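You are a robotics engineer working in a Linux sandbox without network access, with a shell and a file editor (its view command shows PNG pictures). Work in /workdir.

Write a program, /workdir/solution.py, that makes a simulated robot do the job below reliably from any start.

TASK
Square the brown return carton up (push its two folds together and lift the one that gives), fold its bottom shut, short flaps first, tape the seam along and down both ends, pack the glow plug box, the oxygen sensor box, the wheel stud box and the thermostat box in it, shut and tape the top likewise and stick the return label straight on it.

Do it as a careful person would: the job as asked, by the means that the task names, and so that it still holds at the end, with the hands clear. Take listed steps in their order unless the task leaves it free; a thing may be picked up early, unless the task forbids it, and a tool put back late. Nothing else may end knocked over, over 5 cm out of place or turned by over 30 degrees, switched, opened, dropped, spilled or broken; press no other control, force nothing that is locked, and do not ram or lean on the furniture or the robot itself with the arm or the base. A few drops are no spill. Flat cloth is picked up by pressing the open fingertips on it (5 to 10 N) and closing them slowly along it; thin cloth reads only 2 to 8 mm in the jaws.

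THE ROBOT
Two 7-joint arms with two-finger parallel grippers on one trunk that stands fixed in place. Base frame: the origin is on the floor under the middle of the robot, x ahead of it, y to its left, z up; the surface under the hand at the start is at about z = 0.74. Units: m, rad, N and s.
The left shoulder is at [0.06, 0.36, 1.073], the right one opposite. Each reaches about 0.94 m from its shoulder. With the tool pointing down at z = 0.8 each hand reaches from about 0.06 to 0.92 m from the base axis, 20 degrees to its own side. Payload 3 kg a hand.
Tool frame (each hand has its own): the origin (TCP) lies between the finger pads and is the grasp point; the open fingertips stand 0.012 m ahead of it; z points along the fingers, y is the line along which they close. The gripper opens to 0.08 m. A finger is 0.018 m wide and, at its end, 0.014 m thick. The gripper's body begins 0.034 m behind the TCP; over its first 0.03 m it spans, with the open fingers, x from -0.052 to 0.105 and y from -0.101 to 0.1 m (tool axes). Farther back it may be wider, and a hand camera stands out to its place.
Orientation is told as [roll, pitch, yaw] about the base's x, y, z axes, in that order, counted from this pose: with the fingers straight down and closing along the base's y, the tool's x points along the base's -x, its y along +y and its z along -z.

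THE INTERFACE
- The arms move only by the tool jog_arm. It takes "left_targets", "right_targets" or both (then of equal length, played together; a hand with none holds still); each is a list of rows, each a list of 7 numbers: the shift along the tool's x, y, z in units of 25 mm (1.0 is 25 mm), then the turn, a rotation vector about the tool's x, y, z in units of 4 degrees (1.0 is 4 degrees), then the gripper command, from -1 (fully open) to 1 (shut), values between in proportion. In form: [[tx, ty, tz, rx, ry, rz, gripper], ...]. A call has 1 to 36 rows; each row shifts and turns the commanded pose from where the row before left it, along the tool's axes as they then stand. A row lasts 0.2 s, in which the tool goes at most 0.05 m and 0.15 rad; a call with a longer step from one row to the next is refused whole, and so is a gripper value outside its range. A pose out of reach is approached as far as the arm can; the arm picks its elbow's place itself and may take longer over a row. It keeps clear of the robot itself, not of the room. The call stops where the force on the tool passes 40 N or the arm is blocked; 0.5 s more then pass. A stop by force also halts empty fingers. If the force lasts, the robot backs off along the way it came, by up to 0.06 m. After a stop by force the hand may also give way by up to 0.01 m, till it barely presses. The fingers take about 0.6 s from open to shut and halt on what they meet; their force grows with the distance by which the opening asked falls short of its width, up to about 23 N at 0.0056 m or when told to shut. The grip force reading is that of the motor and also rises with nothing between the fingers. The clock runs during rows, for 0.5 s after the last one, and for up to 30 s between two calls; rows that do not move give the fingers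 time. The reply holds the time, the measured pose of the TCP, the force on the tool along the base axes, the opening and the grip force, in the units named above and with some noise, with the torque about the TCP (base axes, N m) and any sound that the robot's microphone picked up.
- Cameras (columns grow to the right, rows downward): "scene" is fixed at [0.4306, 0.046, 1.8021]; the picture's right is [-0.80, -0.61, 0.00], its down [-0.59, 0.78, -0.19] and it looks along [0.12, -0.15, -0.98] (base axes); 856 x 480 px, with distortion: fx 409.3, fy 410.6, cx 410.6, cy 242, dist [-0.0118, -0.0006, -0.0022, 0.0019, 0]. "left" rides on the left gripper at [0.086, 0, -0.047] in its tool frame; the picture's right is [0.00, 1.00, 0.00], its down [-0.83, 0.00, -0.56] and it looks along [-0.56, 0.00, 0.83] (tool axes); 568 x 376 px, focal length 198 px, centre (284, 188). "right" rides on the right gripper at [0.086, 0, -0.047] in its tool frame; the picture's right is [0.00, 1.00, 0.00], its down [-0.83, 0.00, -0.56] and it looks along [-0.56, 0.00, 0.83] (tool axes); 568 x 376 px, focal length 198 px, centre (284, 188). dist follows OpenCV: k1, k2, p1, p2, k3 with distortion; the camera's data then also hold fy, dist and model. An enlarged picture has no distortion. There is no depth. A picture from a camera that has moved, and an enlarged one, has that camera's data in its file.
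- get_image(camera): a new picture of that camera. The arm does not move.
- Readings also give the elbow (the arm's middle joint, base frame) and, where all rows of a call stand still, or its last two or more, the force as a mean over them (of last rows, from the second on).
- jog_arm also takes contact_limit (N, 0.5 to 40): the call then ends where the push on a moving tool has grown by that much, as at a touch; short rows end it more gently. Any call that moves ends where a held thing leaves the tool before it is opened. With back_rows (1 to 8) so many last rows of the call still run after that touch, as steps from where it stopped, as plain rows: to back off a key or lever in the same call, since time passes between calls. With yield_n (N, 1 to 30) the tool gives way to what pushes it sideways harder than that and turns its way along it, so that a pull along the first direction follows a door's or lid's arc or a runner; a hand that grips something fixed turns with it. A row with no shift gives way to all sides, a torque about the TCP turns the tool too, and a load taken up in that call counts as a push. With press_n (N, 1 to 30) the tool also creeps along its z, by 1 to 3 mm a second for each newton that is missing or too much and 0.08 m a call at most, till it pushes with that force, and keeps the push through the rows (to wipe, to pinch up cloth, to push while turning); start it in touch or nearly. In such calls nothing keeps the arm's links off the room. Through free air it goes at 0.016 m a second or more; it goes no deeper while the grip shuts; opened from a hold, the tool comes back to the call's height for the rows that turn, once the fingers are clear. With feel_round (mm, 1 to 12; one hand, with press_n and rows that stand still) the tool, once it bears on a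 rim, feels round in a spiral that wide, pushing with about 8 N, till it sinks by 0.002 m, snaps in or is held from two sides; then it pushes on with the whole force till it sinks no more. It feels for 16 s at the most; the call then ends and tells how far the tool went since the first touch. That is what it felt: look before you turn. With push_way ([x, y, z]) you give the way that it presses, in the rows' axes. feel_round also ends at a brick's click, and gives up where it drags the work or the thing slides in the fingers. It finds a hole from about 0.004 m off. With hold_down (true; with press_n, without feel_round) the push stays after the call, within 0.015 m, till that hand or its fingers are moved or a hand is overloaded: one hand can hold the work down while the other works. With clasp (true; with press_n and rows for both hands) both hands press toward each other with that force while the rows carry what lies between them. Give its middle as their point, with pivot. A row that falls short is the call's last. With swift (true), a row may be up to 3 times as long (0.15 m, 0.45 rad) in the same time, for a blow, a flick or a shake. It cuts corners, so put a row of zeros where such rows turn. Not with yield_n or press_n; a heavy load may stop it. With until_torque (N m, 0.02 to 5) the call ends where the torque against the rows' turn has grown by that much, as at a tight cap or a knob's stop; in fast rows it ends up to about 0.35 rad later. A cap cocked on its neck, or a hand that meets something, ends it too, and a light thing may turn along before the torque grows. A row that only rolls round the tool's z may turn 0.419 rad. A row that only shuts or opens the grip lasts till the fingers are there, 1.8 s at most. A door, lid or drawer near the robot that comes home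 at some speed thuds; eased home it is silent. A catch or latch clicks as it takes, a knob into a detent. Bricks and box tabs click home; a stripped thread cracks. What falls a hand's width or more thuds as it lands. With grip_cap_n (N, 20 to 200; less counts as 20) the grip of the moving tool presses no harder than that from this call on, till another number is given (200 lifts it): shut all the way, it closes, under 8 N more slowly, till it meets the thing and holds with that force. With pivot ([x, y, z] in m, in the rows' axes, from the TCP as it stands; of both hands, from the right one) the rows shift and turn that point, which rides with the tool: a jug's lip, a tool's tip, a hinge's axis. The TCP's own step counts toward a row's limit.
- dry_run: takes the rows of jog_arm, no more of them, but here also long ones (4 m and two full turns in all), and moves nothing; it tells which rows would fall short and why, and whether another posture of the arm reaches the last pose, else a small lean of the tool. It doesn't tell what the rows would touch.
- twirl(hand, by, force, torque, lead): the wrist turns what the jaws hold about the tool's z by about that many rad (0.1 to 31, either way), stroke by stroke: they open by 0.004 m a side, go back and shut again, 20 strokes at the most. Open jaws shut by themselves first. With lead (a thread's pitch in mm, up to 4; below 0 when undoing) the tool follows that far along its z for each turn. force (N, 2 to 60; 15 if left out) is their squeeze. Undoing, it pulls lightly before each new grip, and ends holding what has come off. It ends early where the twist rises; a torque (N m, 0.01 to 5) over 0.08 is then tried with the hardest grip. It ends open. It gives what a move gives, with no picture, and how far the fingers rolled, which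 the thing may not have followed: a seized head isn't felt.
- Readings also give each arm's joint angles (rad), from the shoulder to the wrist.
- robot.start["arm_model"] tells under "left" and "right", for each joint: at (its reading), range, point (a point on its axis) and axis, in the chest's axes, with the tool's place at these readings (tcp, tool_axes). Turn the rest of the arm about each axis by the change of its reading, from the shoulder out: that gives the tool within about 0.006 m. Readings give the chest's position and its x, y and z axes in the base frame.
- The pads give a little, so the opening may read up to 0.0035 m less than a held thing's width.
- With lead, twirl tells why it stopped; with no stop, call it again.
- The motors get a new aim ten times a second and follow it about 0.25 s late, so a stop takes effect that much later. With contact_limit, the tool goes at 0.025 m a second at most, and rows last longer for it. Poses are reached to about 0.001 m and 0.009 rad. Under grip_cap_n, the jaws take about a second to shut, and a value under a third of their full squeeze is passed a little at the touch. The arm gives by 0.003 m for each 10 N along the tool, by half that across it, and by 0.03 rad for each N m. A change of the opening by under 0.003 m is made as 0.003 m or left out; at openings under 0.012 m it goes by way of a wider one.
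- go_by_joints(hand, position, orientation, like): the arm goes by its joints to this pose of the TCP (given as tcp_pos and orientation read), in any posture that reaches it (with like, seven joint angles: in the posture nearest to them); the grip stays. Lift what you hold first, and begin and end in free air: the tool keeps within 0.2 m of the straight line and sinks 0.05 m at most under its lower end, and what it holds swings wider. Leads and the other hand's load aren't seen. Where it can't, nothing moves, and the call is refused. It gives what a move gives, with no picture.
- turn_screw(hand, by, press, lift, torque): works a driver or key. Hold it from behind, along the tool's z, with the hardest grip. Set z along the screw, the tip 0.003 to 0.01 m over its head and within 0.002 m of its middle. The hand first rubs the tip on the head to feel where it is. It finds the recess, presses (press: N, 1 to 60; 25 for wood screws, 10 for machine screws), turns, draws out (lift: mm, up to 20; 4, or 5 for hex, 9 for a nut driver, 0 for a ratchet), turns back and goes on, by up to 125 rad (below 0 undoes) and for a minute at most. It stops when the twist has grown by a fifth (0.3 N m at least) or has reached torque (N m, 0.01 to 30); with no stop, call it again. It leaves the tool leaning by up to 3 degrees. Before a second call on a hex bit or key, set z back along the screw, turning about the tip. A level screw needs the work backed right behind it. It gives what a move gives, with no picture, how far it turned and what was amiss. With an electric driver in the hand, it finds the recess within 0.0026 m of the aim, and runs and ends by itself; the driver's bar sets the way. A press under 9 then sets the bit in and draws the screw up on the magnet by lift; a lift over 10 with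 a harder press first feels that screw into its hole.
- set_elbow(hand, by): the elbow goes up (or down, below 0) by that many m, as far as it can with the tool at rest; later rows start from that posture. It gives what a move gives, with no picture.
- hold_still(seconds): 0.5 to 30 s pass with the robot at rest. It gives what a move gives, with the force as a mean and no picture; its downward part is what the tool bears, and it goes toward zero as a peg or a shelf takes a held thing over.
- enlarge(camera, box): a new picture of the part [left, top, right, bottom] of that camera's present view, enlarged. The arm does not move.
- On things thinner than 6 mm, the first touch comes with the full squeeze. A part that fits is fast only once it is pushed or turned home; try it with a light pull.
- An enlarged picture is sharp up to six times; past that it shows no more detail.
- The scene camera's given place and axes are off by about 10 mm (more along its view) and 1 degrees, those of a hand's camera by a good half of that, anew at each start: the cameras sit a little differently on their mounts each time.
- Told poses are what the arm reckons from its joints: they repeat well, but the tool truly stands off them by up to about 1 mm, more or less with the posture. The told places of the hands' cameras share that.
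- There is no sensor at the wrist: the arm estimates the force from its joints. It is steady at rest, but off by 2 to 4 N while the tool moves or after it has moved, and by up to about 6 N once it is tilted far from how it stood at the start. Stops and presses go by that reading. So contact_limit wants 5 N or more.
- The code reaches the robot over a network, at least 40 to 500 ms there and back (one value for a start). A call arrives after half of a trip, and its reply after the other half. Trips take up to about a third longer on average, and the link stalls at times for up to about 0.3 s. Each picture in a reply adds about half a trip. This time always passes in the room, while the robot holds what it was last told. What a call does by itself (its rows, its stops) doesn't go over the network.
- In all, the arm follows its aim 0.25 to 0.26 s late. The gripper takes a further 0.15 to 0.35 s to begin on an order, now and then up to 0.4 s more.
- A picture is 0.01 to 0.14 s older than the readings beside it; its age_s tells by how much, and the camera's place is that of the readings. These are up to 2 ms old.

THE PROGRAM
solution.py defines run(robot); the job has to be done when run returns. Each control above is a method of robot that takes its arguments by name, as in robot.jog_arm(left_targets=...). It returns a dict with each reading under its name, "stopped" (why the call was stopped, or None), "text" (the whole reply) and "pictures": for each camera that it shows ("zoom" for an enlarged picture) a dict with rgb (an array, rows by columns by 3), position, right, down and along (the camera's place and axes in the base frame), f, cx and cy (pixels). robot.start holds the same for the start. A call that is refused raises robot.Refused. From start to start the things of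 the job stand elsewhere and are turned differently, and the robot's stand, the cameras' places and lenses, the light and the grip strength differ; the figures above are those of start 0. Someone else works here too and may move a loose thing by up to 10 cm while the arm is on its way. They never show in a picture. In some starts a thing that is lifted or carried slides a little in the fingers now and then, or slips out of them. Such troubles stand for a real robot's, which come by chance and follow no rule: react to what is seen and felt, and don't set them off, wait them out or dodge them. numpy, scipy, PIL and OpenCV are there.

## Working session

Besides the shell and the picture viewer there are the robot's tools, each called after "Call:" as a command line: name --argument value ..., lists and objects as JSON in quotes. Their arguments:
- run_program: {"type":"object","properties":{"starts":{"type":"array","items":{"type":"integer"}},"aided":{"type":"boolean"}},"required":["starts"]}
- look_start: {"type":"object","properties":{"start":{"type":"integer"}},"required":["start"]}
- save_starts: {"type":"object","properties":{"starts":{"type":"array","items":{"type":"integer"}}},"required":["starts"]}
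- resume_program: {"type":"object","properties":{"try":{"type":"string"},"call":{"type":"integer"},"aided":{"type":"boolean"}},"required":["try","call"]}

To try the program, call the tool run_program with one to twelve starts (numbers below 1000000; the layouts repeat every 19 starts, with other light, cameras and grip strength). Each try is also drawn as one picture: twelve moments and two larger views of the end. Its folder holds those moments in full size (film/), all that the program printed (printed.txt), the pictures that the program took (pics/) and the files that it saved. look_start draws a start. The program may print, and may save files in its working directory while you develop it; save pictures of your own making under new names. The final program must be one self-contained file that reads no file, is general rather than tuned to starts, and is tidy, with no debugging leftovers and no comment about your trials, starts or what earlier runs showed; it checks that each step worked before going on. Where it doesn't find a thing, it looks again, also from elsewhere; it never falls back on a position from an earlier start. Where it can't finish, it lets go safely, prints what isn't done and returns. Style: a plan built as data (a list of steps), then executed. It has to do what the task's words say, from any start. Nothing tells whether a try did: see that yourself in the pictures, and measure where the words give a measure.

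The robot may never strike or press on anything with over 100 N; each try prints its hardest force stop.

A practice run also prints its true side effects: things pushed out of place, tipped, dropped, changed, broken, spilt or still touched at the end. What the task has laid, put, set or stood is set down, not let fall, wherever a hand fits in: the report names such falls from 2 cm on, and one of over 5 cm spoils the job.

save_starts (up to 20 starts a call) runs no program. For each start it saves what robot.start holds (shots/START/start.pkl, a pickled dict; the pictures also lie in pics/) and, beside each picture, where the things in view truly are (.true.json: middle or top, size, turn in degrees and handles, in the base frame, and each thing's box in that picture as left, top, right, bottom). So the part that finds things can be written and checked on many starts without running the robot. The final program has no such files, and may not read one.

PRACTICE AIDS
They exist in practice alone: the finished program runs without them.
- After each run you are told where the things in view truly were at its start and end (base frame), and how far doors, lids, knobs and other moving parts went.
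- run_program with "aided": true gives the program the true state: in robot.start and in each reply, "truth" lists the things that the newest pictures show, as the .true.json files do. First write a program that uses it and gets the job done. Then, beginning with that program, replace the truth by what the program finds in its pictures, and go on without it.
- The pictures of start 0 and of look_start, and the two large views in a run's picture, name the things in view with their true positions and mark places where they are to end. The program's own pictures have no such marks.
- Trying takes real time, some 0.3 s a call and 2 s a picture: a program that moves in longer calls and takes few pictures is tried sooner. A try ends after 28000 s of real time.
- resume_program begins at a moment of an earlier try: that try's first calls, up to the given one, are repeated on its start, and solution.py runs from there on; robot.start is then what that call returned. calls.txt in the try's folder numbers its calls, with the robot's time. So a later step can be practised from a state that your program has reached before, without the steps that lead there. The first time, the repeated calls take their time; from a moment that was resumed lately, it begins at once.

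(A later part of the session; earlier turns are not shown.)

```bash
cd /workdir; cat off/lib.py; grep -n "take_posture" -A8 src/old/v084/a_core.py; grep -n "WAY_TO_TAPING" -B6 -A6 src/old/v084/c_4things.py; dev/LL 200 77 | grep -vE "^changed" | cut -c1-170 | sed -n 1,200p | awk '/== 7/,/== 18/' | head -90
```

```text
import sys, glob, numpy as np
src=''.join(open(f).read()+'\n' for f in ['/workdir/src/a_core.py']+sorted(glob.glob('/workdir/src/b_*.py'))+sorted(glob.glob('/workdir/src/c_*.py')))
keep=log=say=check=check_carton=mark=snap=lambda *a,**k: None
exec(compile(src,'src','exec'))
sys.path.insert(0,'/workdir/dev')
import aik
np.set_printoptions(precision=2,suppress=True,linewidth=200)
def options(hand,pose,n=36):
    Q,m=aik.solve(hand,pose.p,pose.R,n); k=(Q[:,1]>=0)&(Q[:,9]>0.95); return np.c_[Q[k][:,:10],m[k]]
def best(hand,poses):
    return aik.best_path(hand,[(p.p,p.R) for p in poses])
MIR=np.diag([1.,-1,1])
def asright(hand,pose): return (pose.p,pose.R) if hand=='right' else (MIR@pose.p,MIR@pose.R@MIR)
def options(hand,pose,n=36):
    Q,m=aik.solve('right',*asright(hand,pose),n); k=(Q[:,1]>=0)&(Q[:,9]>0.95); return np.c_[Q[k][:,:10],m[k]]
def best(hand,poses): return aik.best_path('right',[asright(hand,p) for p in poses])
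def top(hand,pose):
    o=options(hand,pose,120)
    if not len(o): return None
    return o[np.argmax(np.minimum(o[:,-1],0.5)*0.3+o[:,9])]
import pickle
_M=pickle.load(open('/workdir/shots/0/start.pkl','rb'))['arm_model']
def fk(hand,q,pts=False):
    m=_M[hand]; R=np.eye(3); t=np.zeros(3); P=[]
    for a,p,at,qq in zip(m['axis'],m['point'],m['at'],q):
        a=R@a; p=R@p+t; P.append(p+[0,0,1.073]); Q=turn(a/np.linalg.norm(a)*(qq-at)); R=Q@R; t=Q@(t-p)+p
    po=Pose(R@m['tcp']+t+[0,0,1.073],R@Rotation.from_matrix(np.array(m['tool_axes']).T).as_matrix())
    return (po,np.array(P)) if pts else po
def load(f):
    d=pickle.load(open(f,'rb')); d['pic']['rgb']=cv2.imdecode(d['pic']['rgb'],1); return d
def pics(run): return [load(f) for f in sorted(glob.glob(f'/workdir/runs/{run}*/p0*.pkl'))]
def mont(ims,cols,w,h=None,name='a'):
    h=h or w; out=[]
    for im in ims:
        if im.ndim==2: im=np.dstack([im]*3)
        s=min(w/im.shape[1],h/im.shape[0]); r=cv2.resize(im,(int(im.shape[1]*s),int(im.shape[0]*s)),interpolation=cv2.INTER_AREA); t=np.zeros((h,w,3),'u1'); t[:r.shape[0],:r.shape[1]]=r; out.append(t)
    while len(out)%cols: out.append(out[0]*0)
    cv2.imwrite(f'/workdir/view/{name}.png',np.vstack([np.hstack(out[i:i+cols]) for i in range(0,len(out),cols)])[:,:,::-1])
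def tcp(d,hand): return Pose(d[hand+'_tcp_pos'],Rotation.from_euler('xyz',d[hand+'_orientation']).as_matrix()@DOWN)
def views(run):
    C=pickle.load(open(glob.glob(f'/workdir/runs/{run}*/cal.pkl')[0],'rb')); P=pics(run)
    for d in P: d['view']=View(d['pic'],C[d['kw']['camera']])
    return P
class J: pass
def jobat(run,n):
    fs=sorted((int(f.split('job')[-1][:-4]),f) for f in glob.glob(f'/workdir/runs/{run}/job*.pkl')); f=[f for k,f in fs if k<=n][-1]
    j=Job.__new__(Job)
    for k,v in pickle.load(open(f,'rb')).items(): setattr(j,k,eval(v))
    return j
def viewat(run,n):
    d=load(f'/workdir/runs/{run}/p{n:04d}.pkl'); j=jobat(run,n); return View(d['pic'],*j.cameras[d['kw']['camera']]),j,d
def outline(view,parts,col=(0,255,0),im=None):
    im=view.rgb.copy() if im is None else im
    for p in parts: cv2.polylines(im,[cv2.convexHull(np.int32(view.pixels(p)*16))],True,col,1,cv2.LINE_AA,4)
    return im
245:    def take_posture(self, hand, angles):
246-        """Goes by the joints to these joint angles, in shorter swings if a long one is refused."""
247-        if not self.swing_to(hand, self.pose_at(hand, angles), angles):
248-            if np.abs(self.joints(hand) - angles).max() < 0.3:
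249-                raise Trouble(f'the {hand} arm finds no way into its posture')
250:            self.take_posture(hand, (self.joints(hand) + angles) / 2)
251:            self.take_posture(hand, angles)
252-
253-    def travel(self, height, left=None, right=None, step=0.045):
254-        """Takes one hand or both to their goals, crossing at no less than the height."""
255-        ways = {hand: self.arc(hand, goal, height) for hand, goal in (('left', left), ('right', right)) if goal}
256-        if self.reaches(**ways):
257-            self.move(**ways, step=step, swing=0.14)
258-        elif left and right:
259-            self.travel(height, left=left, step=step)
163-    """Runs one strip up the right end wall, along the seam and down the left end wall, while the left hand holds the carton."""
164-    true_up(job, end)
165-    take_gun(job)
166-    arms, carton, rim = job.arms, job.carton, RIM[end]
167-    top, wall = rim + ROLLER_RADIUS, LENGTH + ROLLER_RADIUS
168-    arms.travel(0.33, right=READY['right'].opened(0.0), step=0.03)
169:    for angles in WAY_TO_TAPING:
170-        arms.take_posture('right', angles)
171-    keep(job, 'right', 'held')
172-    arms.travel(rim + 0.13, left=seam_pose(carton, rim + 0.08))
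173-    arms.raise_elbow('left')
174-    hold_carton(job, seam_pose(carton, rim))
175-    guide_gun(job, (-0.20, 0.24, -30), (-wall - 0.03, rim + 0.02, -50), step=0.02)
== 7 tape the bottom @ 157 t=275.6
#164 t=287 grip | r e=[-2,0,-1] F=[-1,-2,0] g=22.1/35
#176 t=304 hold | l e=[3,0,12] F=[-2,0,21] g=78.5
   REFUSED go_by_joints it found no way there; nothing moved
   REFUSED go_by_joints it found no way there; nothing moved
   REFUSED go_by_joints it found no way there; nothing moved
TROUBLE the right arm finds no way into its posture
#184   S trouble182 bbf=90 carton=[-88,2,136]/-82/90 fbf=90 lbf=90 lw=88 rbf=90 red=[23,-352,237]/36/78
#196 t=342 set down | r e=[-1,-1,-1] F=[-1,-1,-5] g=22.1/34
#207   bottom folded: [ 5. 26.] -0 fit 0.979 [0.956] skew -3 [97. 98. 52. 54.] err [ 3. -3.] -0.4 | bbf=53 fbf=53 lbf=89 lw=88 rbf=90
#214   MOVED carton [  7 -23   0] 2
#220   bottom folded: [10.  2.] 1 fit 0.980 [] skew -5 [98. 96. 49. 53.] err [ 3. -3.] -0.7 | bbf=52 fbf=53 lbf=89 lw=88 rbf=90
#230 t=400 grip | r e=[0,1,0] F=[-3,-1,0] g=22.1/34
#242 t=417 hold | l e=[1,-1,10] F=[-1,2,18] g=78.5
   REFUSED go_by_joints it found no way there; nothing moved
  wall d=2.5 F=2.1 True
  seam z=-1.1 F=11.6 True  seam z=-0.4 F=8.1 True  seam z=-0.7 F=8.4 True
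  seam z=-1.2 F=11.5 True  seam z=-0.5 F=10.6 True  seam z=-0.0 F=5.7 True
#287 t=504 hold | l e=[1,-1,7] F=[0,0,11] g=79.7
  wall d=2.5 F=2.5 True
#299   !jog_arm heard: snap
  heard  snap [1 1 1 1 1 1 1 1 1 1]
#303 t=545 set down | r e=[1,-2,2] F=[-2,-1,-5] g=22.1/34
#312   bottom taped: [10.  1.] 2 fit 0.976 [0.972] skew -4 [90. 95. 94. 95.] err [ 3. -3.] -0.3 | bbf=90 fbf=90 lbf=90 lw=88 rbf=90
== 8 lay the carton on its side @ 315 t=564.5
#321 t=576 clasp | l e=[0,5,1] F=[-2,11,4] g=30.2/0 | r e=[2,-6,1] F=[1,-8,-1] g=30.5/0
#323 t=584 down | l e=[1,5,0] F=[-2,11,3] g=30.5/2 | r e=[1,-6,1] F=[-1,-7,2] g=30.0/0
#330   on its side: [30. -0.] 0 fit 0.971 [0.922] skew 1 [] err [20. -0.] -2.7 | bbf=90 fbf=90 lbf=90 lw=88 rbf=90
== 9 stand it on its bottom @ 333 t=600.1
#338 t=611 pinch | l e=[-1,-1,1] F=[-1,1,2] g=3.6/35
#340 t=619 down | l e=[0,-1,3] F=[2,0,5] g=3.4/34
#347   top open: [-5.  0.] -3 fit 0.979 [0.965] skew 4 [ 1. -1.  2. -2.] err [ 1. -2.] -0.8 | lw=88
== 10 open the top wide @ 350 t=637.3
#354 t=647 splay | l e=[-1,-2,2] F=[0,-1,4] g=36.0/0 | r e=[0,-1,2] F=[-2,-1,4] g=36.0/0
#361 t=662 splay | l e=[0,-1,4] F=[3,1,6] g=36.5/2 | r e=[0,1,3] F=[-2,0,3] g=36.0/1
#367   top wide open: [-6. -6.] -4 fit 0.984 [0.651] skew 2 [-45. -43. -55. -42.] err [ 1. -3.] 0.4 | btf=-53 ftf=-42 ltf=-46 lw=88 rtf=-45
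== 11 pack the glow plug box @ 370 t=678.3
#377 t=691 grip | l e=[0,-1,1] F=[0,1,0] g=41.3/20
#383 t=705 in 2 | l e=[-1,-2,2] F=[-2,2,0] g=41.3/20
#389   see glow plug box packed (array([ 4., 72., 21.]), 4, 0)
#392   top wide open: [-1. -7.] -4 fit 0.982 [] skew 2 [-44. -44. -55. -42.] err [ 2. -3.] -0.3 | btf=-53 ftf=-42 ltf=-46 lw=88 rtf=-45
== 12 pack the oxygen sensor box @ 395 t=725.9
#402 t=737 grip | l e=[0,-3,0] F=[0,1,0] g=49.0/19
#409 t=756 in -1 | l e=[-1,-2,-1] F=[0,1,-1] g=49.0/19
#415   see oxygen sensor box packed (array([-11., -79.,  30.]), 0, 0)
#418   top wide open: [-1. -8.] -4 fit 0.983 [] skew 3 [-45. -43. -56. -42.] err [ 2. -3.] -0.4 | btf=-53 ftf=-42 ltf=-46 lw=88 rtf=-45
== 13 pack the wheel stud box @ 421 t=776.4
#428 t=787 grip | l e=[-1,-3,-1] F=[0,0,2] g=59.5/19
#434 t=803 in -0 | l e=[-1,-3,0] F=[0,1,-2] g=59.3/19
#439   see wheel stud box packed (array([-26.,  -0.,  24.]), 0, 0)
#442   top wide open: [-1. -7.] -4 fit 0.982 [] skew 3 [-44. -45. -55. -43.] err [ 2. -3.] -0.4 | btf=-53 ftf=-42 ltf=-46 lw=88 rtf=-45
== 14 pack the thermostat box @ 445 t=822.4
#449   MOVED thermostat box [-44  31   0] 1
#452 t=834 grip | l e=[-1,-4,-1] F=[0,1,0] g=0.0
TROUBLE the fingers did not get a proper hold
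#454   S trouble452 carton=[85,4,52]/-87/90 glow=[-2,73,21]/-173/0 lbf=90 ltf=-46 lw=88 oxygen=[-11,-79,30]/3/0 rtf=-45 wheel=[-26,-1,24]/3/0
#471   top wide open: [-1. -7.] -4 fit 0.982 [] skew 2 [-44. -44. -56. -42.] err [ 2. -3.] -0.3 | btf=-53 ftf=-42 ltf=-46 lw=88 rtf=-45
#490 t=898 grip | l e=[0,0,1] F=[-1,1,1] g=55.0/19
#496 t=912 in 1 | l e=[0,0,1] F=[-1,2,1] g=55.0/18
#501   see thermostat box packed (array([44.,  3., 29.]), 0, 0)
#504   top wide open: [-1. -7.] -4 fit 0.982 [] skew 3 [-43. -45. -56. -44.] err [ 2. -2.] -0.4 | btf=-53 ftf=-42 ltf=-46 lw=88 rtf=-45
== 15 fold the short top flaps @ 506 t=930.4
#510 t=942 short | l e=[0,-3,3] F=[1,-1,5] g=79.9 | r e=[0,2,1] F=[-3,4,4] g=79.9
#516   top half shut: [-1. -7.] -5 fit 0.982 [0.853] skew 3 [ 61.  65. -55. -42.] err [ 1. -2.] -0.6 | btf=-53 ftf=-42 ltf=55 lw=88 rtf=57
== 16 fold the long top flaps @ 518 t=956.7
#523   S  bbf=90 btf=-82 carton=[86,4,52]/-87/90 fbf=90 lbf=90 ltf=89 lw=88 rbf=90 rtf=89
#525 t=974 far80 | l e=[1,0,4] F=[2,1,6] g=0.7 | r e=[1,0,4] F=[-4,0,8] g=79.9
#531 t=992 near | l e=[3,-1,6] F=[4,2,10] g=79.9 | r e=[1,0,8] F=[-4,-2,16] g=79.9
#537   top folded: [-1. -7.] -5 fit 0.972 [0.738] skew 4 [92. 91. 44. 52.] err [ 1. -4.] -1.0 | btf=50 ftf=53 ltf=89 lw=88 rtf=89
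== 17 tape the top @ 539 t=1014.0
#553 t=1033 grip | r e=[0,0,1] F=[-1,0,2] g=22.1/34
#565 t=1051 hold | l e=[3,0,10] F=[-4,5,20] g=79.0
   REFUSED go_by_joints it found no way there; nothing moved
   REFUSED go_by_joints it found no way there; nothing moved
   REFUSED go_by_joints it found no way there; nothing moved
TROUBLE the right arm finds no way into its posture
#573   S trouble571 bbf=90 btf=90 carton=[85,5,52]/-87/90 fbf=90 ftf=90 glow=[-3,73,21]/-173/0 lbf=90 ltf=90 lw=88 oxygen=[-10,-79,30]/3/0 red=[56,-350,239]/38/78 thermos
   astray {'left': array([-2., -1., -9.])}
#584 t=1088 set down | r e=[-2,0,1] F=[-2,0,-4] g=22.1/34
#595   top folded: [0. 3.] -5 fit 0.969 [0.953] skew 4 [93. 91. 48. 52.] err [ 3. -3.] -0.5 | btf=51 ftf=53 ltf=89 lw=88 rtf=89
#604 t=1124 grip | r e=[0,0,0] F=[0,-1,1] g=22.1/34
#616 t=1140 hold | l e=[0,-1,11] F=[1,2,18] g=78.7
   REFUSED go_by_joints it found no way there; nothing moved
   REFUSED go_by_joints it found no way there; nothing moved
   REFUSED go_by_joints it found no way there; nothing moved
TROUBLE the right arm finds no way into its posture
#624   S trouble622 bbf=90 btf=90 carton=[84,5,52]/-87/90 fbf=90 ftf=90 glow=[-3,72,21]/-173/0 lbf=90 ltf=90 lw=88 oxygen=[-11,-79,30]/3/0 red=[54,-350,238]/36/78 thermos
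#634 t=1173 set down | r e=[-1,-1,0] F=[-1,-1,-4] g=22.1/34
#645   top folded: [-0. 16.] -4 fit 0.968 [0.953] skew 5 [97. 83. 47. 53.] err [ 2. -3.] -1.1 | btf=51 ftf=53 ltf=89 lw=88 rtf=89
   astray {'left': array([-3., -1., -8.])}
```

```bash
cd /workdir/src; cat c_3carton.py
```

```text
# ---------------------------------------------------------------- shaping the carton

def both(make, values):
    return {hand: [make(hand, v) for v in values] for hand in SIDE}


def lift_hands(job, by, *hands):
    job.arms.move(**{hand: job.arms.aim[hand].raised(by) for hand in hands or SIDE})


def bear_down(job, force, most, *hands):
    """Lowers the hands till each presses with about that force; gives how far each went."""
    arms, sunk = job.arms, dict.fromkeys(hands, 0.0)
    free = {hand: arms.force(hand)[2] for hand in hands}
    while True:
        missing = {hand: force - arms.force(hand)[2] + free[hand] for hand in hands}
        steps = {hand: min(0.003, lack / 3500) for hand, lack in missing.items() if lack > 2}
        if not steps:
            return sunk
        sunk = {hand: sunk[hand] + steps.get(hand, 0) for hand in hands}
        if max(sunk.values()) > most:
            raise Trouble('there is nothing firm under the fingers')
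        arms.move(**{hand: arms.aim[hand].raised(-step) for hand, step in steps.items()})


def slide_blank(job):
    """Presses both hands on the flat carton and draws it to where it is to be squared up."""
    arms, goal = job.arms, job.blank_goal
    for _ in range(3):
        blank = job.blank
        if np.linalg.norm(blank.o - goal.o) < 0.01 and abs(blank.yaw - goal.yaw) < 2.5:
            return
        lean = next((lean for lean in (0, 10, 20) if reach_room('left', sliding_pose(blank, 'left', 0, lean)) > 0.02), 30)
        arms.travel(0.18, **{hand: sliding_pose(blank, hand, 0.04, lean) for hand in SIDE})
        arms.move(**{hand: sliding_pose(blank, hand, 0.018, lean) for hand in SIDE}, step=0.008)
        sunk = bear_down(job, 12, 0.02, *SIDE)
        say(job, f'press {np.round(list(sunk.values()), 3)}')
        arms.move(**both(lambda hand, k: sliding_pose(blank.toward(goal, k), hand, 0.018 - sunk[hand], lean), (0.25, 0.5, 0.75, 1)),
                  step=0.012, swing=0.04)
        lift_hands(job, 0.06)
        locate_blank(job)
    raise Trouble('the flat carton does not follow the hands')


def square_up(job):
    """Pushes the two folds together, lifts the right one, and bends the tube past square so that it stays open."""
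    slide_blank(job)
    arms, blank = job.arms, job.blank
    job.carton = blank.shifted(0, -SHIFT - 0.01)
    left, right = squaring_poses(blank, 2, -0.008)
    arms.travel(0.16, left=left.raised(0.04), right=right.raised(0.04))
    arms.move(left, right.at_height(0.014), step=0.01, contact_limit=10)
    arms.move(*map(list, zip(*(squaring_poses(blank, *stage) for stage in PUSHING))), step=0.004)
    for stage in LIFTING:
        if not arms.move(*squaring_poses(blank, *stage), step=0.006, must=False):
            arms.move(*squaring_poses(blank, *stage), step=0.003)
        log(np.int32(np.round([*arms.force('left')[1:], *arms.force('right')[1:]])), end='')
    for press in (-0.03, -0.008, -0.004, -0.001, 0.002, 0.005):
        arms.move(right=hook_pose(blank, 95, press), step=0.004)
        if arms.force('right')[2] > 8:
            break
    say(job, f'hook{press}')
    away = arms.aim['left'].moved(blank.R @ [0, 0.05, 0.07])
    arms.move(left=[away, away.moved(blank.R @ [0, 0.17, 0.13])], step=0.025)
    arms.move(right=[hook_pose(blank, angle, press) for angle in (105, 115, 125, 132)], step=0.012)
    say(job, 'over', ['right'])
    arms.wait(6)
    arms.move(right=[hook_pose(blank, angle, press - 0.003) for angle in (125, 115, 105, 95)] + [hook_pose(blank, 85, -0.012)], step=0.015)
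    arms.move(right=arms.aim['right'].moved(blank.R @ [0, -0.06, 0.03]))


def quarter_roll(job, grips, below, ahead, goal, drawn_by):
    """Rolls the held carton a quarter turn over its far edge, which is drawn to its place by that angle."""
    edges = job.carton.shifted(ahead, 0), goal.shifted(-below, 0)

    def at(hand, angle, lift):
        frame = edges[0].toward(edges[1], min(1, angle / drawn_by)).shifted(below * sin(angle) - ahead * cos(angle), 0)
        return rolled_pose(frame, below * cos(angle) + ahead * sin(angle) + lift, angle, grips[hand])

    job.arms.move(**{hand: [at(hand, angle, 0.004) for angle in range(0, 91, 10)] for hand in grips}, step=0.012, swing=0.07)
    job.carton = goal
    job.arms.move(**{hand: at(hand, 90, -0.001) for hand in grips}, step=0.003)
    say(job, 'down', list(grips))


def stand_up(job, ahead):
    """Takes the lying carton by a near short flap and stands it on the station with that end up."""
    arms = job.arms

    def at(gap, back):
        return rolled_pose(job.carton, WIDTH, 0, pinch_pose(gap, back))

    arms.travel(0.27, left=Pose(at(0.05, 0.06).at_height(0.25).p, job.carton.R @ upright(180, 45), 0.05))
    arms.move(left=[at(0.05, 0.04).raised(0.06), at(0.05, 0.035)])
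    arms.move(left=at(0.05, 0.0), step=0.012)
    arms.move(left=at(0.0, 0.0), grip_cap_n=FIRM)
    say(job, 'pinch', ['left'])
    if not 0.0015 < arms.gap('left') < 0.007:
        raise Trouble('the flap is not between the fingers')
    goal = job.station.shifted(-0.008, 0, -3) if job.state == 'tube' else job.station
    quarter_roll(job, {'left': pinch_pose(0.0)}, WIDTH, ahead, goal, 50)
    for back in (0.0, 0.06):
        arms.move(left=rolled_pose(job.carton, ahead, 90, pinch_pose(0.04, back)), step=0.02)
    arms.straighten('left')


def lay_down(job):
    """Clasps the end walls of the standing carton and lays it down with its open end toward the robot."""
    arms = job.arms

    def at(hand, off, lift=0.0):
        return rolled_pose(job.carton, MIDDLE_TO_FLAP_END + lift, 0, clasp_pose(hand, off))

    arms.straighten(*SIDE)
    arms.travel(0.26, **{hand: at(hand, 0.04, 0.06) for hand in SIDE})
    arms.move(**both(at, (0.02,)))
    arms.move(**both(at, (0.002, -0.005)), step=0.005)
    say(job, 'clasp')
    if (arms.force('left') - arms.force('right')) @ job.carton.R[:, 1] < 6:
        raise Trouble('the carton is not between the hands')
    quarter_roll(job, {hand: clasp_pose(hand, -0.005) for hand in SIDE}, MIDDLE_TO_FLAP_END, WIDTH, job.lying_place, 90)
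    arms.move(**both(lambda hand, off: rolled_pose(job.carton, WIDTH, 90, clasp_pose(hand, off)), (0.003, 0.012)), step=0.005)
    arms.move(**{hand: rolled_pose(job.carton, WIDTH + 0.06, 90, clasp_pose(hand, 0.05)) for hand in SIDE})
    arms.straighten(*SIDE)


def true_up(job, end):
    """Turns the standing carton back onto the station, if need be, by closing in on both end walls."""
    arms, (ahead, aside, _) = job.arms, job.station.local(job.carton.o)
    if abs(job.carton.yaw - job.station.yaw) < 5 and abs(aside) < 0.015:
        return
    goal = job.station.shifted(ahead, 0)

    def at(frame, off, z=RIM[end] - 0.025):
        return {hand: seam_pose(frame, z, side * (LENGTH + 0.008 + off), 25 * side) for hand, side in SIDE.items()}

    arms.travel(RIM[end] + 0.12, **at(job.carton, 0.025, RIM[end] + 0.03))
    arms.move(**at(job.carton, 0.012), step=0.02)
    for off in (0.005, 0.0, 0.015):
        arms.move(**at(goal, off), step=0.005, swing=0.04)
    leave_flaps(job, at(goal, 0.015))
    job.carton = goal
    see_carton(job, job.state)


def way_under(pose):
    """The way in along the fingers to a pose at a flap."""
    return [pose.moved(pose.R[:, 2] * -0.06), pose]


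def come_to_flaps(job, rim, poses):
    job.arms.travel(rim + 0.15, **{hand: way_under(pose)[0] for hand, pose in poses.items()})
    job.arms.move(**poses, step=0.025)


def leave_flaps(job, poses):
    job.arms.move(**{hand: within_reach(hand, pose.moved(job.carton.R @ [0, 0.06 * SIDE[hand], 0.09])) for hand, pose in poses.items()})


def fold_short_flaps(job, end, start, depth, seconds):
    """Bends both short flaps in, so far and so long that they spring back only a little."""
    arms, rim = job.arms, RIM[end]

    def at(hand, angle):
        return folding_pose(job.carton, hand, 'short', rim, angle)

    come_to_flaps(job, rim, {hand: at(hand, start) for hand in SIDE})
    arms.move(**both(at, np.linspace(start, depth, 13)), step=0.01)
    say(job, 'short')
    arms.wait(seconds)
    arms.move(**both(at, (depth - 15, 90, 70, 50)), step=0.01)
    leave_flaps(job, {hand: at(hand, 50) for hand in SIDE})


def fold_long_bottom_flaps(job):
    true_up(job, 'bottom')
    arms, rim = job.arms, RIM['bottom']

    def at(hand, angle):
        return folding_pose(job.carton, hand, 'long', rim, angle)

    come_to_flaps(job, rim, {hand: at(hand, -25) for hand in SIDE})
    arms.move(**both(at, (-10, 5, 20, 40, 60, 75, 90)), step=0.01)
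    say(job, 'long')
    arms.wait(8)
    arms.move(**both(at, (70, 45, 35)), step=0.012)
    leave_flaps(job, {hand: at(hand, 35) for hand in SIDE})


def fold_long_top_flaps(job):
    """The left hand keeps the short flaps down till the far long flap lies on them, then it folds the near one."""
    true_up(job, 'top')
    arms, carton, rim = job.arms, job.carton, RIM['top']

    def at(hand, *angles):
        return [folding_pose(carton, hand, 'long', rim, angle, {'left': 0.015, 'right': 0.04}[hand]) for angle in angles]

    near, far = at('left', -64)[0], at('right', -54)[0]
    arms.travel(0.25, left=keeper_pose(carton, 0.24), right=within_reach('right', far.moved(carton.R @ [0, -0.14, 0.1])))
    arms.move(left=keeper_pose(carton.shifted(0.014, 0), 0.17), step=0.02)
    arms.move(left=[keeper_pose(carton.shifted(x, 0), rim + z) for x, z in ((0.014, 0.036), (0.005, 0.016), (0.001, -0.004))], step=0.008)
    snap(job, show=('carton',))
    arms.move(right=way_under(far), step=0.02)
    arms.move(right=at('right', *range(-45, 76, 10)), step=0.01)
    say(job, 'far80')
    arms.move(left=[keeper_pose(carton.shifted(x, y), z) for x, y, z in ((-0.016, 0, 0.135), (-0.02, 0, 0.158), (-0.05, 0.02, 0.185), (-0.06, 0.12, 0.22))], step=0.02)
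    arms.move(right=at('right', 90) + [at('right', 90)[0].raised(-0.01)], step=0.006)
    arms.travel(0.22, left=near.moved(carton.R @ [-0.025, 0.14, 0.03]))
    arms.move(left=[near.moved(carton.R @ [-0.01, 0.04, 0]), near], step=0.02)
    arms.move(left=at('left', *range(-50, 101, 10)), step=0.01)
    say(job, 'near')
    arms.wait(6)
    arms.move(**{hand: at(hand, 70, 45, 25) for hand in SIDE}, step=0.012)
    leave_flaps(job, {hand: at(hand, 25)[0] for hand in SIDE})


def splay_flaps(job):
    """Bends the top flaps outward, to give the hand room for packing."""
    arms = job.arms
    for kind, far in SPLAY.items():
        def at(hand, angle):
            return splay_pose(job.carton, hand, kind, max(angle, -far[hand]))

        arms.travel(0.25, **{hand: at(hand, 15).raised(0.06) for hand in SIDE})
        arms.move(**both(at, (15,)), step=0.02)
        arms.move(**both(at, (0, -15, -30, -45, -60, -78, -100)), step=0.01)
        say(job, 'splay')
        arms.wait(2)
        arms.move(**both(at, (-55, -35, -20)), step=0.012)
        leave_flaps(job, {hand: at(hand, -20) for hand in SIDE})
```

```bash
cd /workdir/src; cat b_3sight.py b_4finders.py
```

```text
# ---------------------------------------------------------------- cameras

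class View:
    """A hand camera's picture, its told place and axes corrected by a shift and a turn, with the colour that the table has in it."""

    def __init__(self, picture, correction=np.zeros(6), table=None):
        self.rgb, self.table = picture['rgb'], table
        told = np.column_stack([picture['right'], picture['down'], picture['along']])
        self.eye, self.R = picture['position'] + told @ correction[:3], told @ turn(correction[3:])
        self.focal, self.centre = picture['f'], np.array([picture['cx'], picture['cy']]) - 0.5
        self.size = np.array(self.rgb.shape[1::-1])

    def slopes(self, points):
        seen = (points - self.eye) @ self.R
        return np.clip(seen[..., :2] / np.maximum(seen[..., 2:], 1e-3), -3, 3)

    def pixels(self, points):
        return self.slopes(points) * self.focal + self.centre

    def rays(self, pixels):
        rays = np.column_stack([(pixels - self.centre) / self.focal, np.ones(len(pixels))]) @ self.R.T
        return rays / np.linalg.norm(rays, axis=1, keepdims=True)

    def shows(self, points):
        """Whether the points are in the picture and not behind the hand's own open fingers."""
        pixels, (across, ahead) = self.pixels(points), np.moveaxis(self.slopes(points), -1, 0)
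        hidden = (ahead > 0.75) | (ahead > 0.24) & (np.abs(across) > 0.26) & (np.abs(across) < 0.45 + ahead)
        return ((pixels >= 0) & (pixels <= self.size - 1)).all(axis=-1) & ~hidden

    def sample(self, points):
        """The colours at a grid of points."""
        return cv2.remap(self.rgb, self.pixels(points).astype(np.float32), None, cv2.INTER_LINEAR).astype(np.float32)


def grid(origin, along, across, reach, cell):
    """A square grid of points about the origin."""
    ticks = np.arange(-round(reach / cell), round(reach / cell) + 1) * cell
    return origin + ticks[:, None, None] * along + ticks[None, :, None] * across


PAD = [(0, 12), (8.3, 12), (8.3, -4.5), (0, -4.5)]
FINGER = [(8.3, 12), (13.2, 12), (13.2, -4.5), (21, -15), (14.5, -15), (7.5, -4.5), (8.3, -4.5)]


def find_finger(view, pose, side):
    """Looks for the black pad in one of the hand's own white fingers; gives a point on it and its pixel."""
    cell, half = 0.0003, 73
    pattern = np.zeros((2 * half + 1,) * 2, np.float32)
    for shape, shade in ((PAD, -1), (FINGER, 1)):
        cv2.fillPoly(pattern, [np.int32((np.array(shape) * [side, 1] * 0.001 / cell + half) * 16)], shade, shift=4)
    counted = np.where(pattern != 0, 1, 0.4 * cv2.dilate(np.abs(pattern), np.ones((17, 1)))).astype(np.float32)
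    face = pose.p + pose.R @ [0.0075, side * pose.gap / 2, -0.001]
    points = grid(face, pose.R[:, 2], pose.R[:, 1], 0.05, cell)
    shades = np.log(view.sample(points).mean(axis=2) + 20)
    match = np.nan_to_num(cv2.matchTemplate(shades, pattern, cv2.TM_CCOEFF_NORMED, mask=counted), posinf=0)
    row, column = np.unravel_index(match.argmax(), match.shape)
    to_edge = pose.R[:, 1] * side * 0.008
    return face + to_edge, view.pixels(points[row + half, column + half] + to_edge)


def matching_spots(pictures):
    """For each two pictures, the pixels at which they show the same small features."""
    sift = cv2.SIFT_create(contrastThreshold=0.02, enable_precise_upscale=True)
    features = [(picture, *sift.detectAndCompute(cv2.cvtColor(picture['rgb'], cv2.COLOR_RGB2GRAY), None)) for picture in pictures]
    for (one, spots, looks), (other, other_spots, other_looks) in combinations(features, 2):
        pixels = np.array([(spots[best.queryIdx].pt, other_spots[best.trainIdx].pt) for best, second
                           in cv2.BFMatcher().knnMatch(looks, other_looks, k=2) if best.distance < 0.7 * second.distance]).reshape(-1, 2, 2)
        yield one, other, pixels[np.linalg.norm(pixels[:, 0] - pixels[:, 1], axis=1) > 4]


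def camera_correction(shots):
    """The shift and turn of a camera that put its fingers where it sees them and make the rays to matching features meet, and how many do."""
    pairs, correction = list(matching_spots([picture for picture, _ in shots])), np.zeros(6)

    def ray_misses(correction):
        for one, other, pixels in pairs:
            one, other = View(one, correction), View(other, correction)
            normals = np.cross(other.eye - one.eye, one.rays(pixels[:, 0]))
            yield from (normals * other.rays(pixels[:, 1])).sum(axis=1) / np.linalg.norm(normals, axis=1) * one.focal

    def misses(correction, fingers, tolerance):
        off = [(View(shots[0][0], correction).pixels(point) - pixel) / 0.05 for point, pixel in fingers]
        return np.concatenate(off + [correction[:3] / 0.008, correction[3:] / (0.6 * D), np.arctan(np.fromiter(ray_misses(correction), float) / tolerance)])

    for tolerance in (2.0, 0.7):
        sightings = [[find_finger(View(picture, correction), pose, side) for picture, pose in shots] for side in (1, -1)]
        fingers = [(seen[0][0], np.median([pixel for _, pixel in seen], axis=0)) for seen in sightings]
        correction = least_squares(misses, correction, x_scale=0.01, args=(fingers, tolerance)).x
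    return correction, sum(abs(miss) < 0.6 for miss in ray_misses(correction))


Colour = namedtuple('Colour', 'hue spread strength')
COLOURS = {'glow plug box': Colour(-140, 25, 0.3), 'oxygen sensor box': Colour(122, 23, 0.33), 'wheel stud box': Colour(-46, 16, 0.72),
           'thermostat box': Colour(-78, 10, 0.7), 'red': Colour(-7, 14, 0.65), 'board': Colour(-55, 17, 0.33)}


def tints(rgb):
    """The logarithms of red and of blue over green."""
    shades = np.log(rgb + 4)
    return shades[..., ::2] - shades[..., 1:2]


def table_colour(view):
    strip = lattice(np.linspace(0.57, 0.8, 24), np.linspace(-0.7, 0.3, 101), [TABLE])[None]
    colours = view.sample(strip)[view.shows(strip)]
    return np.median(colours[np.linalg.norm(tints(colours), axis=1) < 0.25], axis=0)


class Map:
    """A view redrawn from above, as it falls on a level over the table; its colours count from the table's."""

    def __init__(self, view, middle, height, reach, cell):
        self.eye, self.cell = view.eye, cell
        self.points = grid(np.array([middle[0], middle[1], TABLE + height]), EX, EY, reach, cell)
        self.shown = view.shows(self.points)
        rgb = cv2.GaussianBlur(view.sample(self.points), (0, 0), 0.7)
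        self.tint, self.light = tints(rgb) - tints(view.table), rgb.mean(axis=2) / view.table.mean()
        self.strength = np.linalg.norm(self.tint, axis=2)

    def coloured(self, name, strictness=1.0):
        colour = COLOURS[name]
        hue = np.arctan2(self.tint[..., 1], self.tint[..., 0]) / D
        return (np.abs(wrap(hue - colour.hue)) < colour.spread) & (self.strength > colour.strength * strictness) & self.shown

    def smoothed(self, mask, how, width):
        brush = cv2.getStructuringElement(cv2.MORPH_ELLIPSE, (2 * round(width / self.cell / 2) + 1,) * 2)
        return cv2.morphologyEx(np.uint8(mask), how, brush) > 0

    def patches(self, mask, least, convex=False):
        """The connected parts of a mask that have at least that area, with their holes filled, the largest first."""
        found = cv2.findContours(np.uint8(mask), cv2.RETR_EXTERNAL, cv2.CHAIN_APPROX_SIMPLE)[0]
        found = sorted((c for c in found if cv2.contourArea(c) * self.cell ** 2 > least), key=cv2.contourArea, reverse=True)
        return [cv2.fillPoly(np.zeros(mask.shape, np.uint8), [cv2.convexHull(c) if convex else c], 1) > 0 for c in found]

    def rectangle(self, patch):
        """The middle of the rectangle round a patch and the heading of its long side."""
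        (x, y), (a, b), yaw = cv2.minAreaRect(np.float32(self.points[patch][:, :2]))
        return x, y, yaw + 90 * (b > a)

    def draw(self, parts):
        """The cells that convex parts, each given by its corners, would cover."""
        mask, corner = np.zeros(self.shown.shape, np.uint8), self.points[0, 0]
        for part in parts:
            spots = self.eye + (part - self.eye) * (corner[2] - self.eye[2]) / np.minimum(part[:, 2:] - self.eye[2], -0.01)
            cv2.fillConvexPoly(mask, cv2.convexHull(np.int32((spots - corner)[:, 1::-1] / self.cell * 16)), 1, shift=4)
        return mask

    def fit(self, patch, shape, guess, steps):
        """The values that make a shape cover the patch best, and the share that both then have in common."""
        seen, shown = np.uint8(patch & self.shown), np.uint8(self.shown)

        def misfit(values):
            drawn = self.draw(shape(*values)) & shown
            return 1 - cv2.countNonZero(drawn & seen) / max(1, cv2.countNonZero(drawn | seen))

        values = np.array(guess, float)
        for scale in (1, 0.4, -0.2):
            simplex = np.vstack([values, values + np.diag(steps) * scale])
            values = minimize(misfit, values, method='Nelder-Mead', options=dict(initial_simplex=simplex, xatol=1, fatol=3e-5)).x
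        return values, 1 - misfit(values)


# ---------------------------------------------------------------- finding the things

BLANK = np.array([(x, y, z) for x in (-0.135, 0.135) for y, z in ((-0.2865, 0.011), (0.118, 0.003))])
LABEL = lattice([-0.057, 0.057], [-0.038, 0.038], [0])
FEEDER_HEIGHT = 0.075
HUB = np.array([0.0375, 0.0095, 0.054])
GUN_RED = [HUB + 0.037 * np.column_stack([cos(np.arange(0, 360, 15)), sin(np.arange(0, 360, 15)), np.zeros(24)]),
           lattice([-0.151, -0.025], [-0.028, -0.006], [0.016, 0.039])]
WHOLE_TABLE = (0.65, -0.15), 0.75


def rigid(*parts):
    """The shape of parts that lie at some place and heading."""
    return lambda x, y, yaw: [Frame((x, y), yaw).place(part) for part in parts]


def best_of(findings, least):
    share, found = max(findings, key=lambda finding: finding[0], default=(0, None))
    return found if share > least else None


def spots_of(view, height, least, most, pick):
    """The middles of the patches of about the right area that pick marks anywhere on the table."""
    chart = Map(view, WHOLE_TABLE[0], height, WHOLE_TABLE[1], 0.0025)
    return [chart.points[patch].mean(axis=0) for patch in chart.patches(pick(chart), least) if patch.sum() * chart.cell ** 2 < most]


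def paper(chart):
    return chart.smoothed((chart.light > 1.45) & (chart.strength < 0.3), cv2.MORPH_CLOSE, 0.005)


def box_colour(name, strictness=1.0):
    return lambda chart: chart.smoothed(chart.smoothed(chart.coloured(name, strictness), cv2.MORPH_OPEN, 0.002), cv2.MORPH_CLOSE, 0.016)


def find_box(view, name, near, least=0.87, strictness=1.0):
    """The box near a spot, on whichever face it lies; if it does not stand out, its colour is taken more strictly."""
    chart, findings = Map(view, near, 0.04, 0.11, 0.0006), []
    length, width, height = BOXES[name]
    shown, counted = chart.shown, (chart.strength < 0.2) & (chart.light > 0.3) & (chart.light < 1.45)
    counted[::2, ::2] = True  # What may be print or a dim side counts only a quarter as much as bare table.
    for patch in chart.patches(box_colour(name, strictness)(chart), 0.0009, convex=True):
        x, y, yaw = chart.rectangle(patch)
        chart.shown = shown & (patch | counted)
        for favour, size in ((0.04, (length, width, height)), (0, (length, height, width)), (0, (width, height, length))):
            shape = rigid(lattice([-0.5, 0.5], [-0.5, 0.5], [0, 1]) * size)
            for quarter in (0, 90) if size[0] < 0.07 else (0,):
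                values, share = chart.fit(patch, shape, (x, y, yaw + quarter), (0.004, 0.004, 6))
                if view.shows(shape(*values)[0]).all():
                    findings.append((share + favour, Block(Frame(values, values[2]), size)))
    return best_of(findings, least) or (find_box(view, name, near, least, strictness + 0.2) if strictness < 1.5 else None)


def shows_inside(view, carton, name):
    chart = Map(view, carton.o, 0.045, 0.16, 0.001)
    inside = (np.abs(carton.local(chart.points)[..., :2]) < [WIDTH, LENGTH]).all(axis=2)
    return (chart.smoothed(chart.coloured(name, 1.3), cv2.MORPH_OPEN, 0.002) & inside).sum() * chart.cell ** 2 > 0.0008


def bare_board(chart):
    return chart.smoothed(chart.smoothed(chart.coloured('board') & (chart.strength < 0.7), cv2.MORPH_CLOSE, 0.012), cv2.MORPH_OPEN, 0.012)


def find_blank(view, near):
    """The flat carton near a spot, its origin in the middle of its left long wall."""
    chart, findings = Map(view, near, 0.01, 0.33, 0.001), []
    for patch in chart.patches(bare_board(chart), 0.05):
        x, y, yaw = chart.rectangle(patch)
        guess = Frame((x, y), wrap(yaw - 90, 180)).shifted(0, -BLANK[:, 1].mean())
        values, share = chart.fit(patch, rigid(BLANK), (*guess.o[:2], guess.yaw), (0.008, 0.008, 3))
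        findings.append((share, Frame(values, values[2])))
    return best_of(findings, 0.85)


def find_label(view, near, height=FEEDER_HEIGHT):
    """The label near a spot, its x along its length."""
    chart, findings = Map(view, near, height, 0.12, 0.0006), []
    for patch in chart.patches(paper(chart), 0.005):
        patch = chart.smoothed(patch, cv2.MORPH_OPEN, 0.012)
        if patch.any():
            values, share = chart.fit(patch, rigid(LABEL + UP * height), chart.rectangle(patch), (0.003, 0.003, 3))
            findings.append((share, Frame(values, wrap(values[2], 180))))
    return best_of(findings, 0.88)


def find_label_on_feeder(view, near):
    label = find_label(view, near)
    if label is None:
        return None
    chart = Map(view, label.at(0.072, 0), FEEDER_HEIGHT, 0.006, 0.002)
    return label if np.median(chart.light) < 0.8 and np.median(chart.strength) < 0.3 else None


def hub_spots(view):
    def hub(chart):
        return chart.smoothed(chart.smoothed(chart.coloured('red'), cv2.MORPH_CLOSE, 0.008), cv2.MORPH_OPEN, 0.056)
    return spots_of(view, HUB[2], 0.002, 0.007, hub)


def find_gun(view, near):
    """The tape gun whose red hub is near a spot."""
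    chart = Map(view, near, HUB[2], 0.22, 0.001)
    red, shape = chart.smoothed(chart.coloured('red'), cv2.MORPH_CLOSE, 0.004), rigid(*GUN_RED)
    guesses = [(*Frame(near, yaw).at(*-HUB)[:2], yaw) for yaw in range(-180, 180, 5)]
    guess = max(guesses, key=lambda values: (chart.draw(shape(*values)) & red).sum())
    red &= chart.smoothed(chart.draw(shape(*guess)), cv2.MORPH_DILATE, 0.03)
    values, share = chart.fit(red, shape, guess, (0.004, 0.004, 3))
    gun = Frame(values, values[2])
    return gun if share > 0.75 and view.shows(np.array([gun.at(*HUB), gun.at(-0.09, -0.017, 0.04)])).all() else None


def find_poster(view, front):
    """The large sheet that leans back at the far side of the table."""
    chart = Map(view, WHOLE_TABLE[0], 0, WHOLE_TABLE[1], 0.0025)
    ahead = (np.abs(chart.points[..., 0] - front - 0.45) < 0.2) & (np.abs(chart.points[..., 1] + 0.25) < 0.5)
    for patch in chart.patches(chart.smoothed(paper(chart), cv2.MORPH_OPEN, 0.005) & ahead, 0.012)[:1]:
        points = chart.points[patch]
        left, right = (points[np.argmin(points @ [1, -0.6 * side, 0])] for side in SIDE.values())
        foot = Frame((left + right) / 2, np.arctan2(right[0] - left[0], left[1] - right[1]) / D)
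        return Block(foot.shifted(0.1, 0), (0.2, np.linalg.norm(left - right), 0.28), lean=0.38)


def find_table(view, side):
    """How near the table's top comes and how far to that side it goes; the floor is browner than it."""
    chart = Map(view, view.eye, 0, 0.6, 0.005)
    x, y = chart.points[:, 0, 0], chart.points[0, :, 1]
    brown = np.clip(chart.tint @ [1, -1] - 0.09, -0.09, 0.09) * (chart.shown & (chart.strength < 0.33) & (chart.light < 1.5))
    front = x[np.argmax(np.cumsum(brown[:, np.abs(y + 0.2) < 0.45].sum(axis=1) + 0.01)[x < 0.7])]
    return front, y[::side][np.argmin(np.cumsum(brown[(x > front) & (x < front + 0.25)].sum(axis=0)[::side]))]


def lying_shape(ahead):
    """The carton on its side, open toward the robot, its top face shifted to the left by skew."""
    def shape(x, y, yaw, skew):
        corners = lattice([-MIDDLE_TO_FLAP_END, ahead], [-LENGTH, LENGTH], [0, 2 * WIDTH])
        return [Frame((x, y), yaw).place(corners + (corners[:, 2:] / WIDTH - 1) * skew * EY)]
    return shape, ()


def standing_shape(end, *flaps):
    """The standing carton with its left, right, near and far flap at about these angles, its far wall shifted to the left by skew."""
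    rim, play = RIM[end], np.where(np.array(flaps) < 0, 40, 12)

    def shape(x, y, yaw, skew, *angles):
        parts = [lattice([-WIDTH, WIDTH], [-LENGTH, LENGTH], [0, rim])]
        for out, angle in zip((EY, -EY, -EX, EX), np.clip(angles, flaps - play, flaps + play)):
            hinge = (out + np.outer([-1, 1], np.cross(UP, out))) * [WIDTH - 0.006, LENGTH - 0.006, 0] + out * 0.005 + UP * (rim - 0.002)
            parts.append(np.vstack([hinge, hinge + FLAP * (UP * cos(angle) - out * sin(angle))]))
        return [Frame((x, y), yaw).place(part + part[:, :1] / WIDTH * skew * EY) for part in parts]
    return shape, flaps


STATES = {'tube': lying_shape(MIDDLE_TO_FLAP_END), 'bottom open': standing_shape('bottom', 0, 0, 0, 0),
          'bottom half shut': standing_shape('bottom', 90, 90, 0, 0), 'bottom folded': standing_shape('bottom', 90, 90, 50, 50),
          'bottom taped': standing_shape('bottom', 90, 90, 90, 90), 'on its side': lying_shape(MIDDLE_TO_SHUT),
          'top open': standing_shape('top', 0, 0, 0, 0), 'top wide open': standing_shape('top', -45, -45, -53, -41),
          'top half shut': standing_shape('top', 60, 60, -53, -41), 'top folded': standing_shape('top', 90, 90, 50, 50),
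          'top taped': standing_shape('top', 90, 90, 90, 90)}


def find_carton(view, near, shape, flaps, others):
    """The carton in some shape near a frame: its frame, how well the shape fits, its skew and the angles of its flaps."""
    chart = Map(view, near.o, 0.15, 0.36, 0.0015)
    board = chart.smoothed(chart.smoothed(chart.coloured('board'), cv2.MORPH_CLOSE, 0.006), cv2.MORPH_OPEN, 0.003)
    chart.shown &= ~chart.smoothed(chart.draw([block.corners() for block in others]), cv2.MORPH_DILATE, 0.008)
    for hull in chart.patches(board & chart.shown, 0.015, convex=True)[:1]:
        board |= chart.smoothed(hull, cv2.MORPH_DILATE, 0.004) & chart.smoothed(board | (chart.light < 0.5), cv2.MORPH_CLOSE, 0.006) & (chart.light < 0.6)
    for patch in chart.patches(chart.smoothed(board & chart.shown, cv2.MORPH_DILATE, 0.009), 0.025)[:1]:
        drawn = chart.draw(shape(*near.o[:2], near.yaw, 0, *flaps)) > 0
        x, y, _ = near.o + chart.points[patch].mean(axis=0) - chart.points[drawn].mean(axis=0)
        values, share = chart.fit(patch, shape, (x, y, near.yaw, 0, *flaps), (0.006, 0.006, 4, 0.004) + (8,) * len(flaps))
        return Frame(values, values[2]), share, values[3], values[4:]
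    return near, 0.0, 0.0, flaps
```

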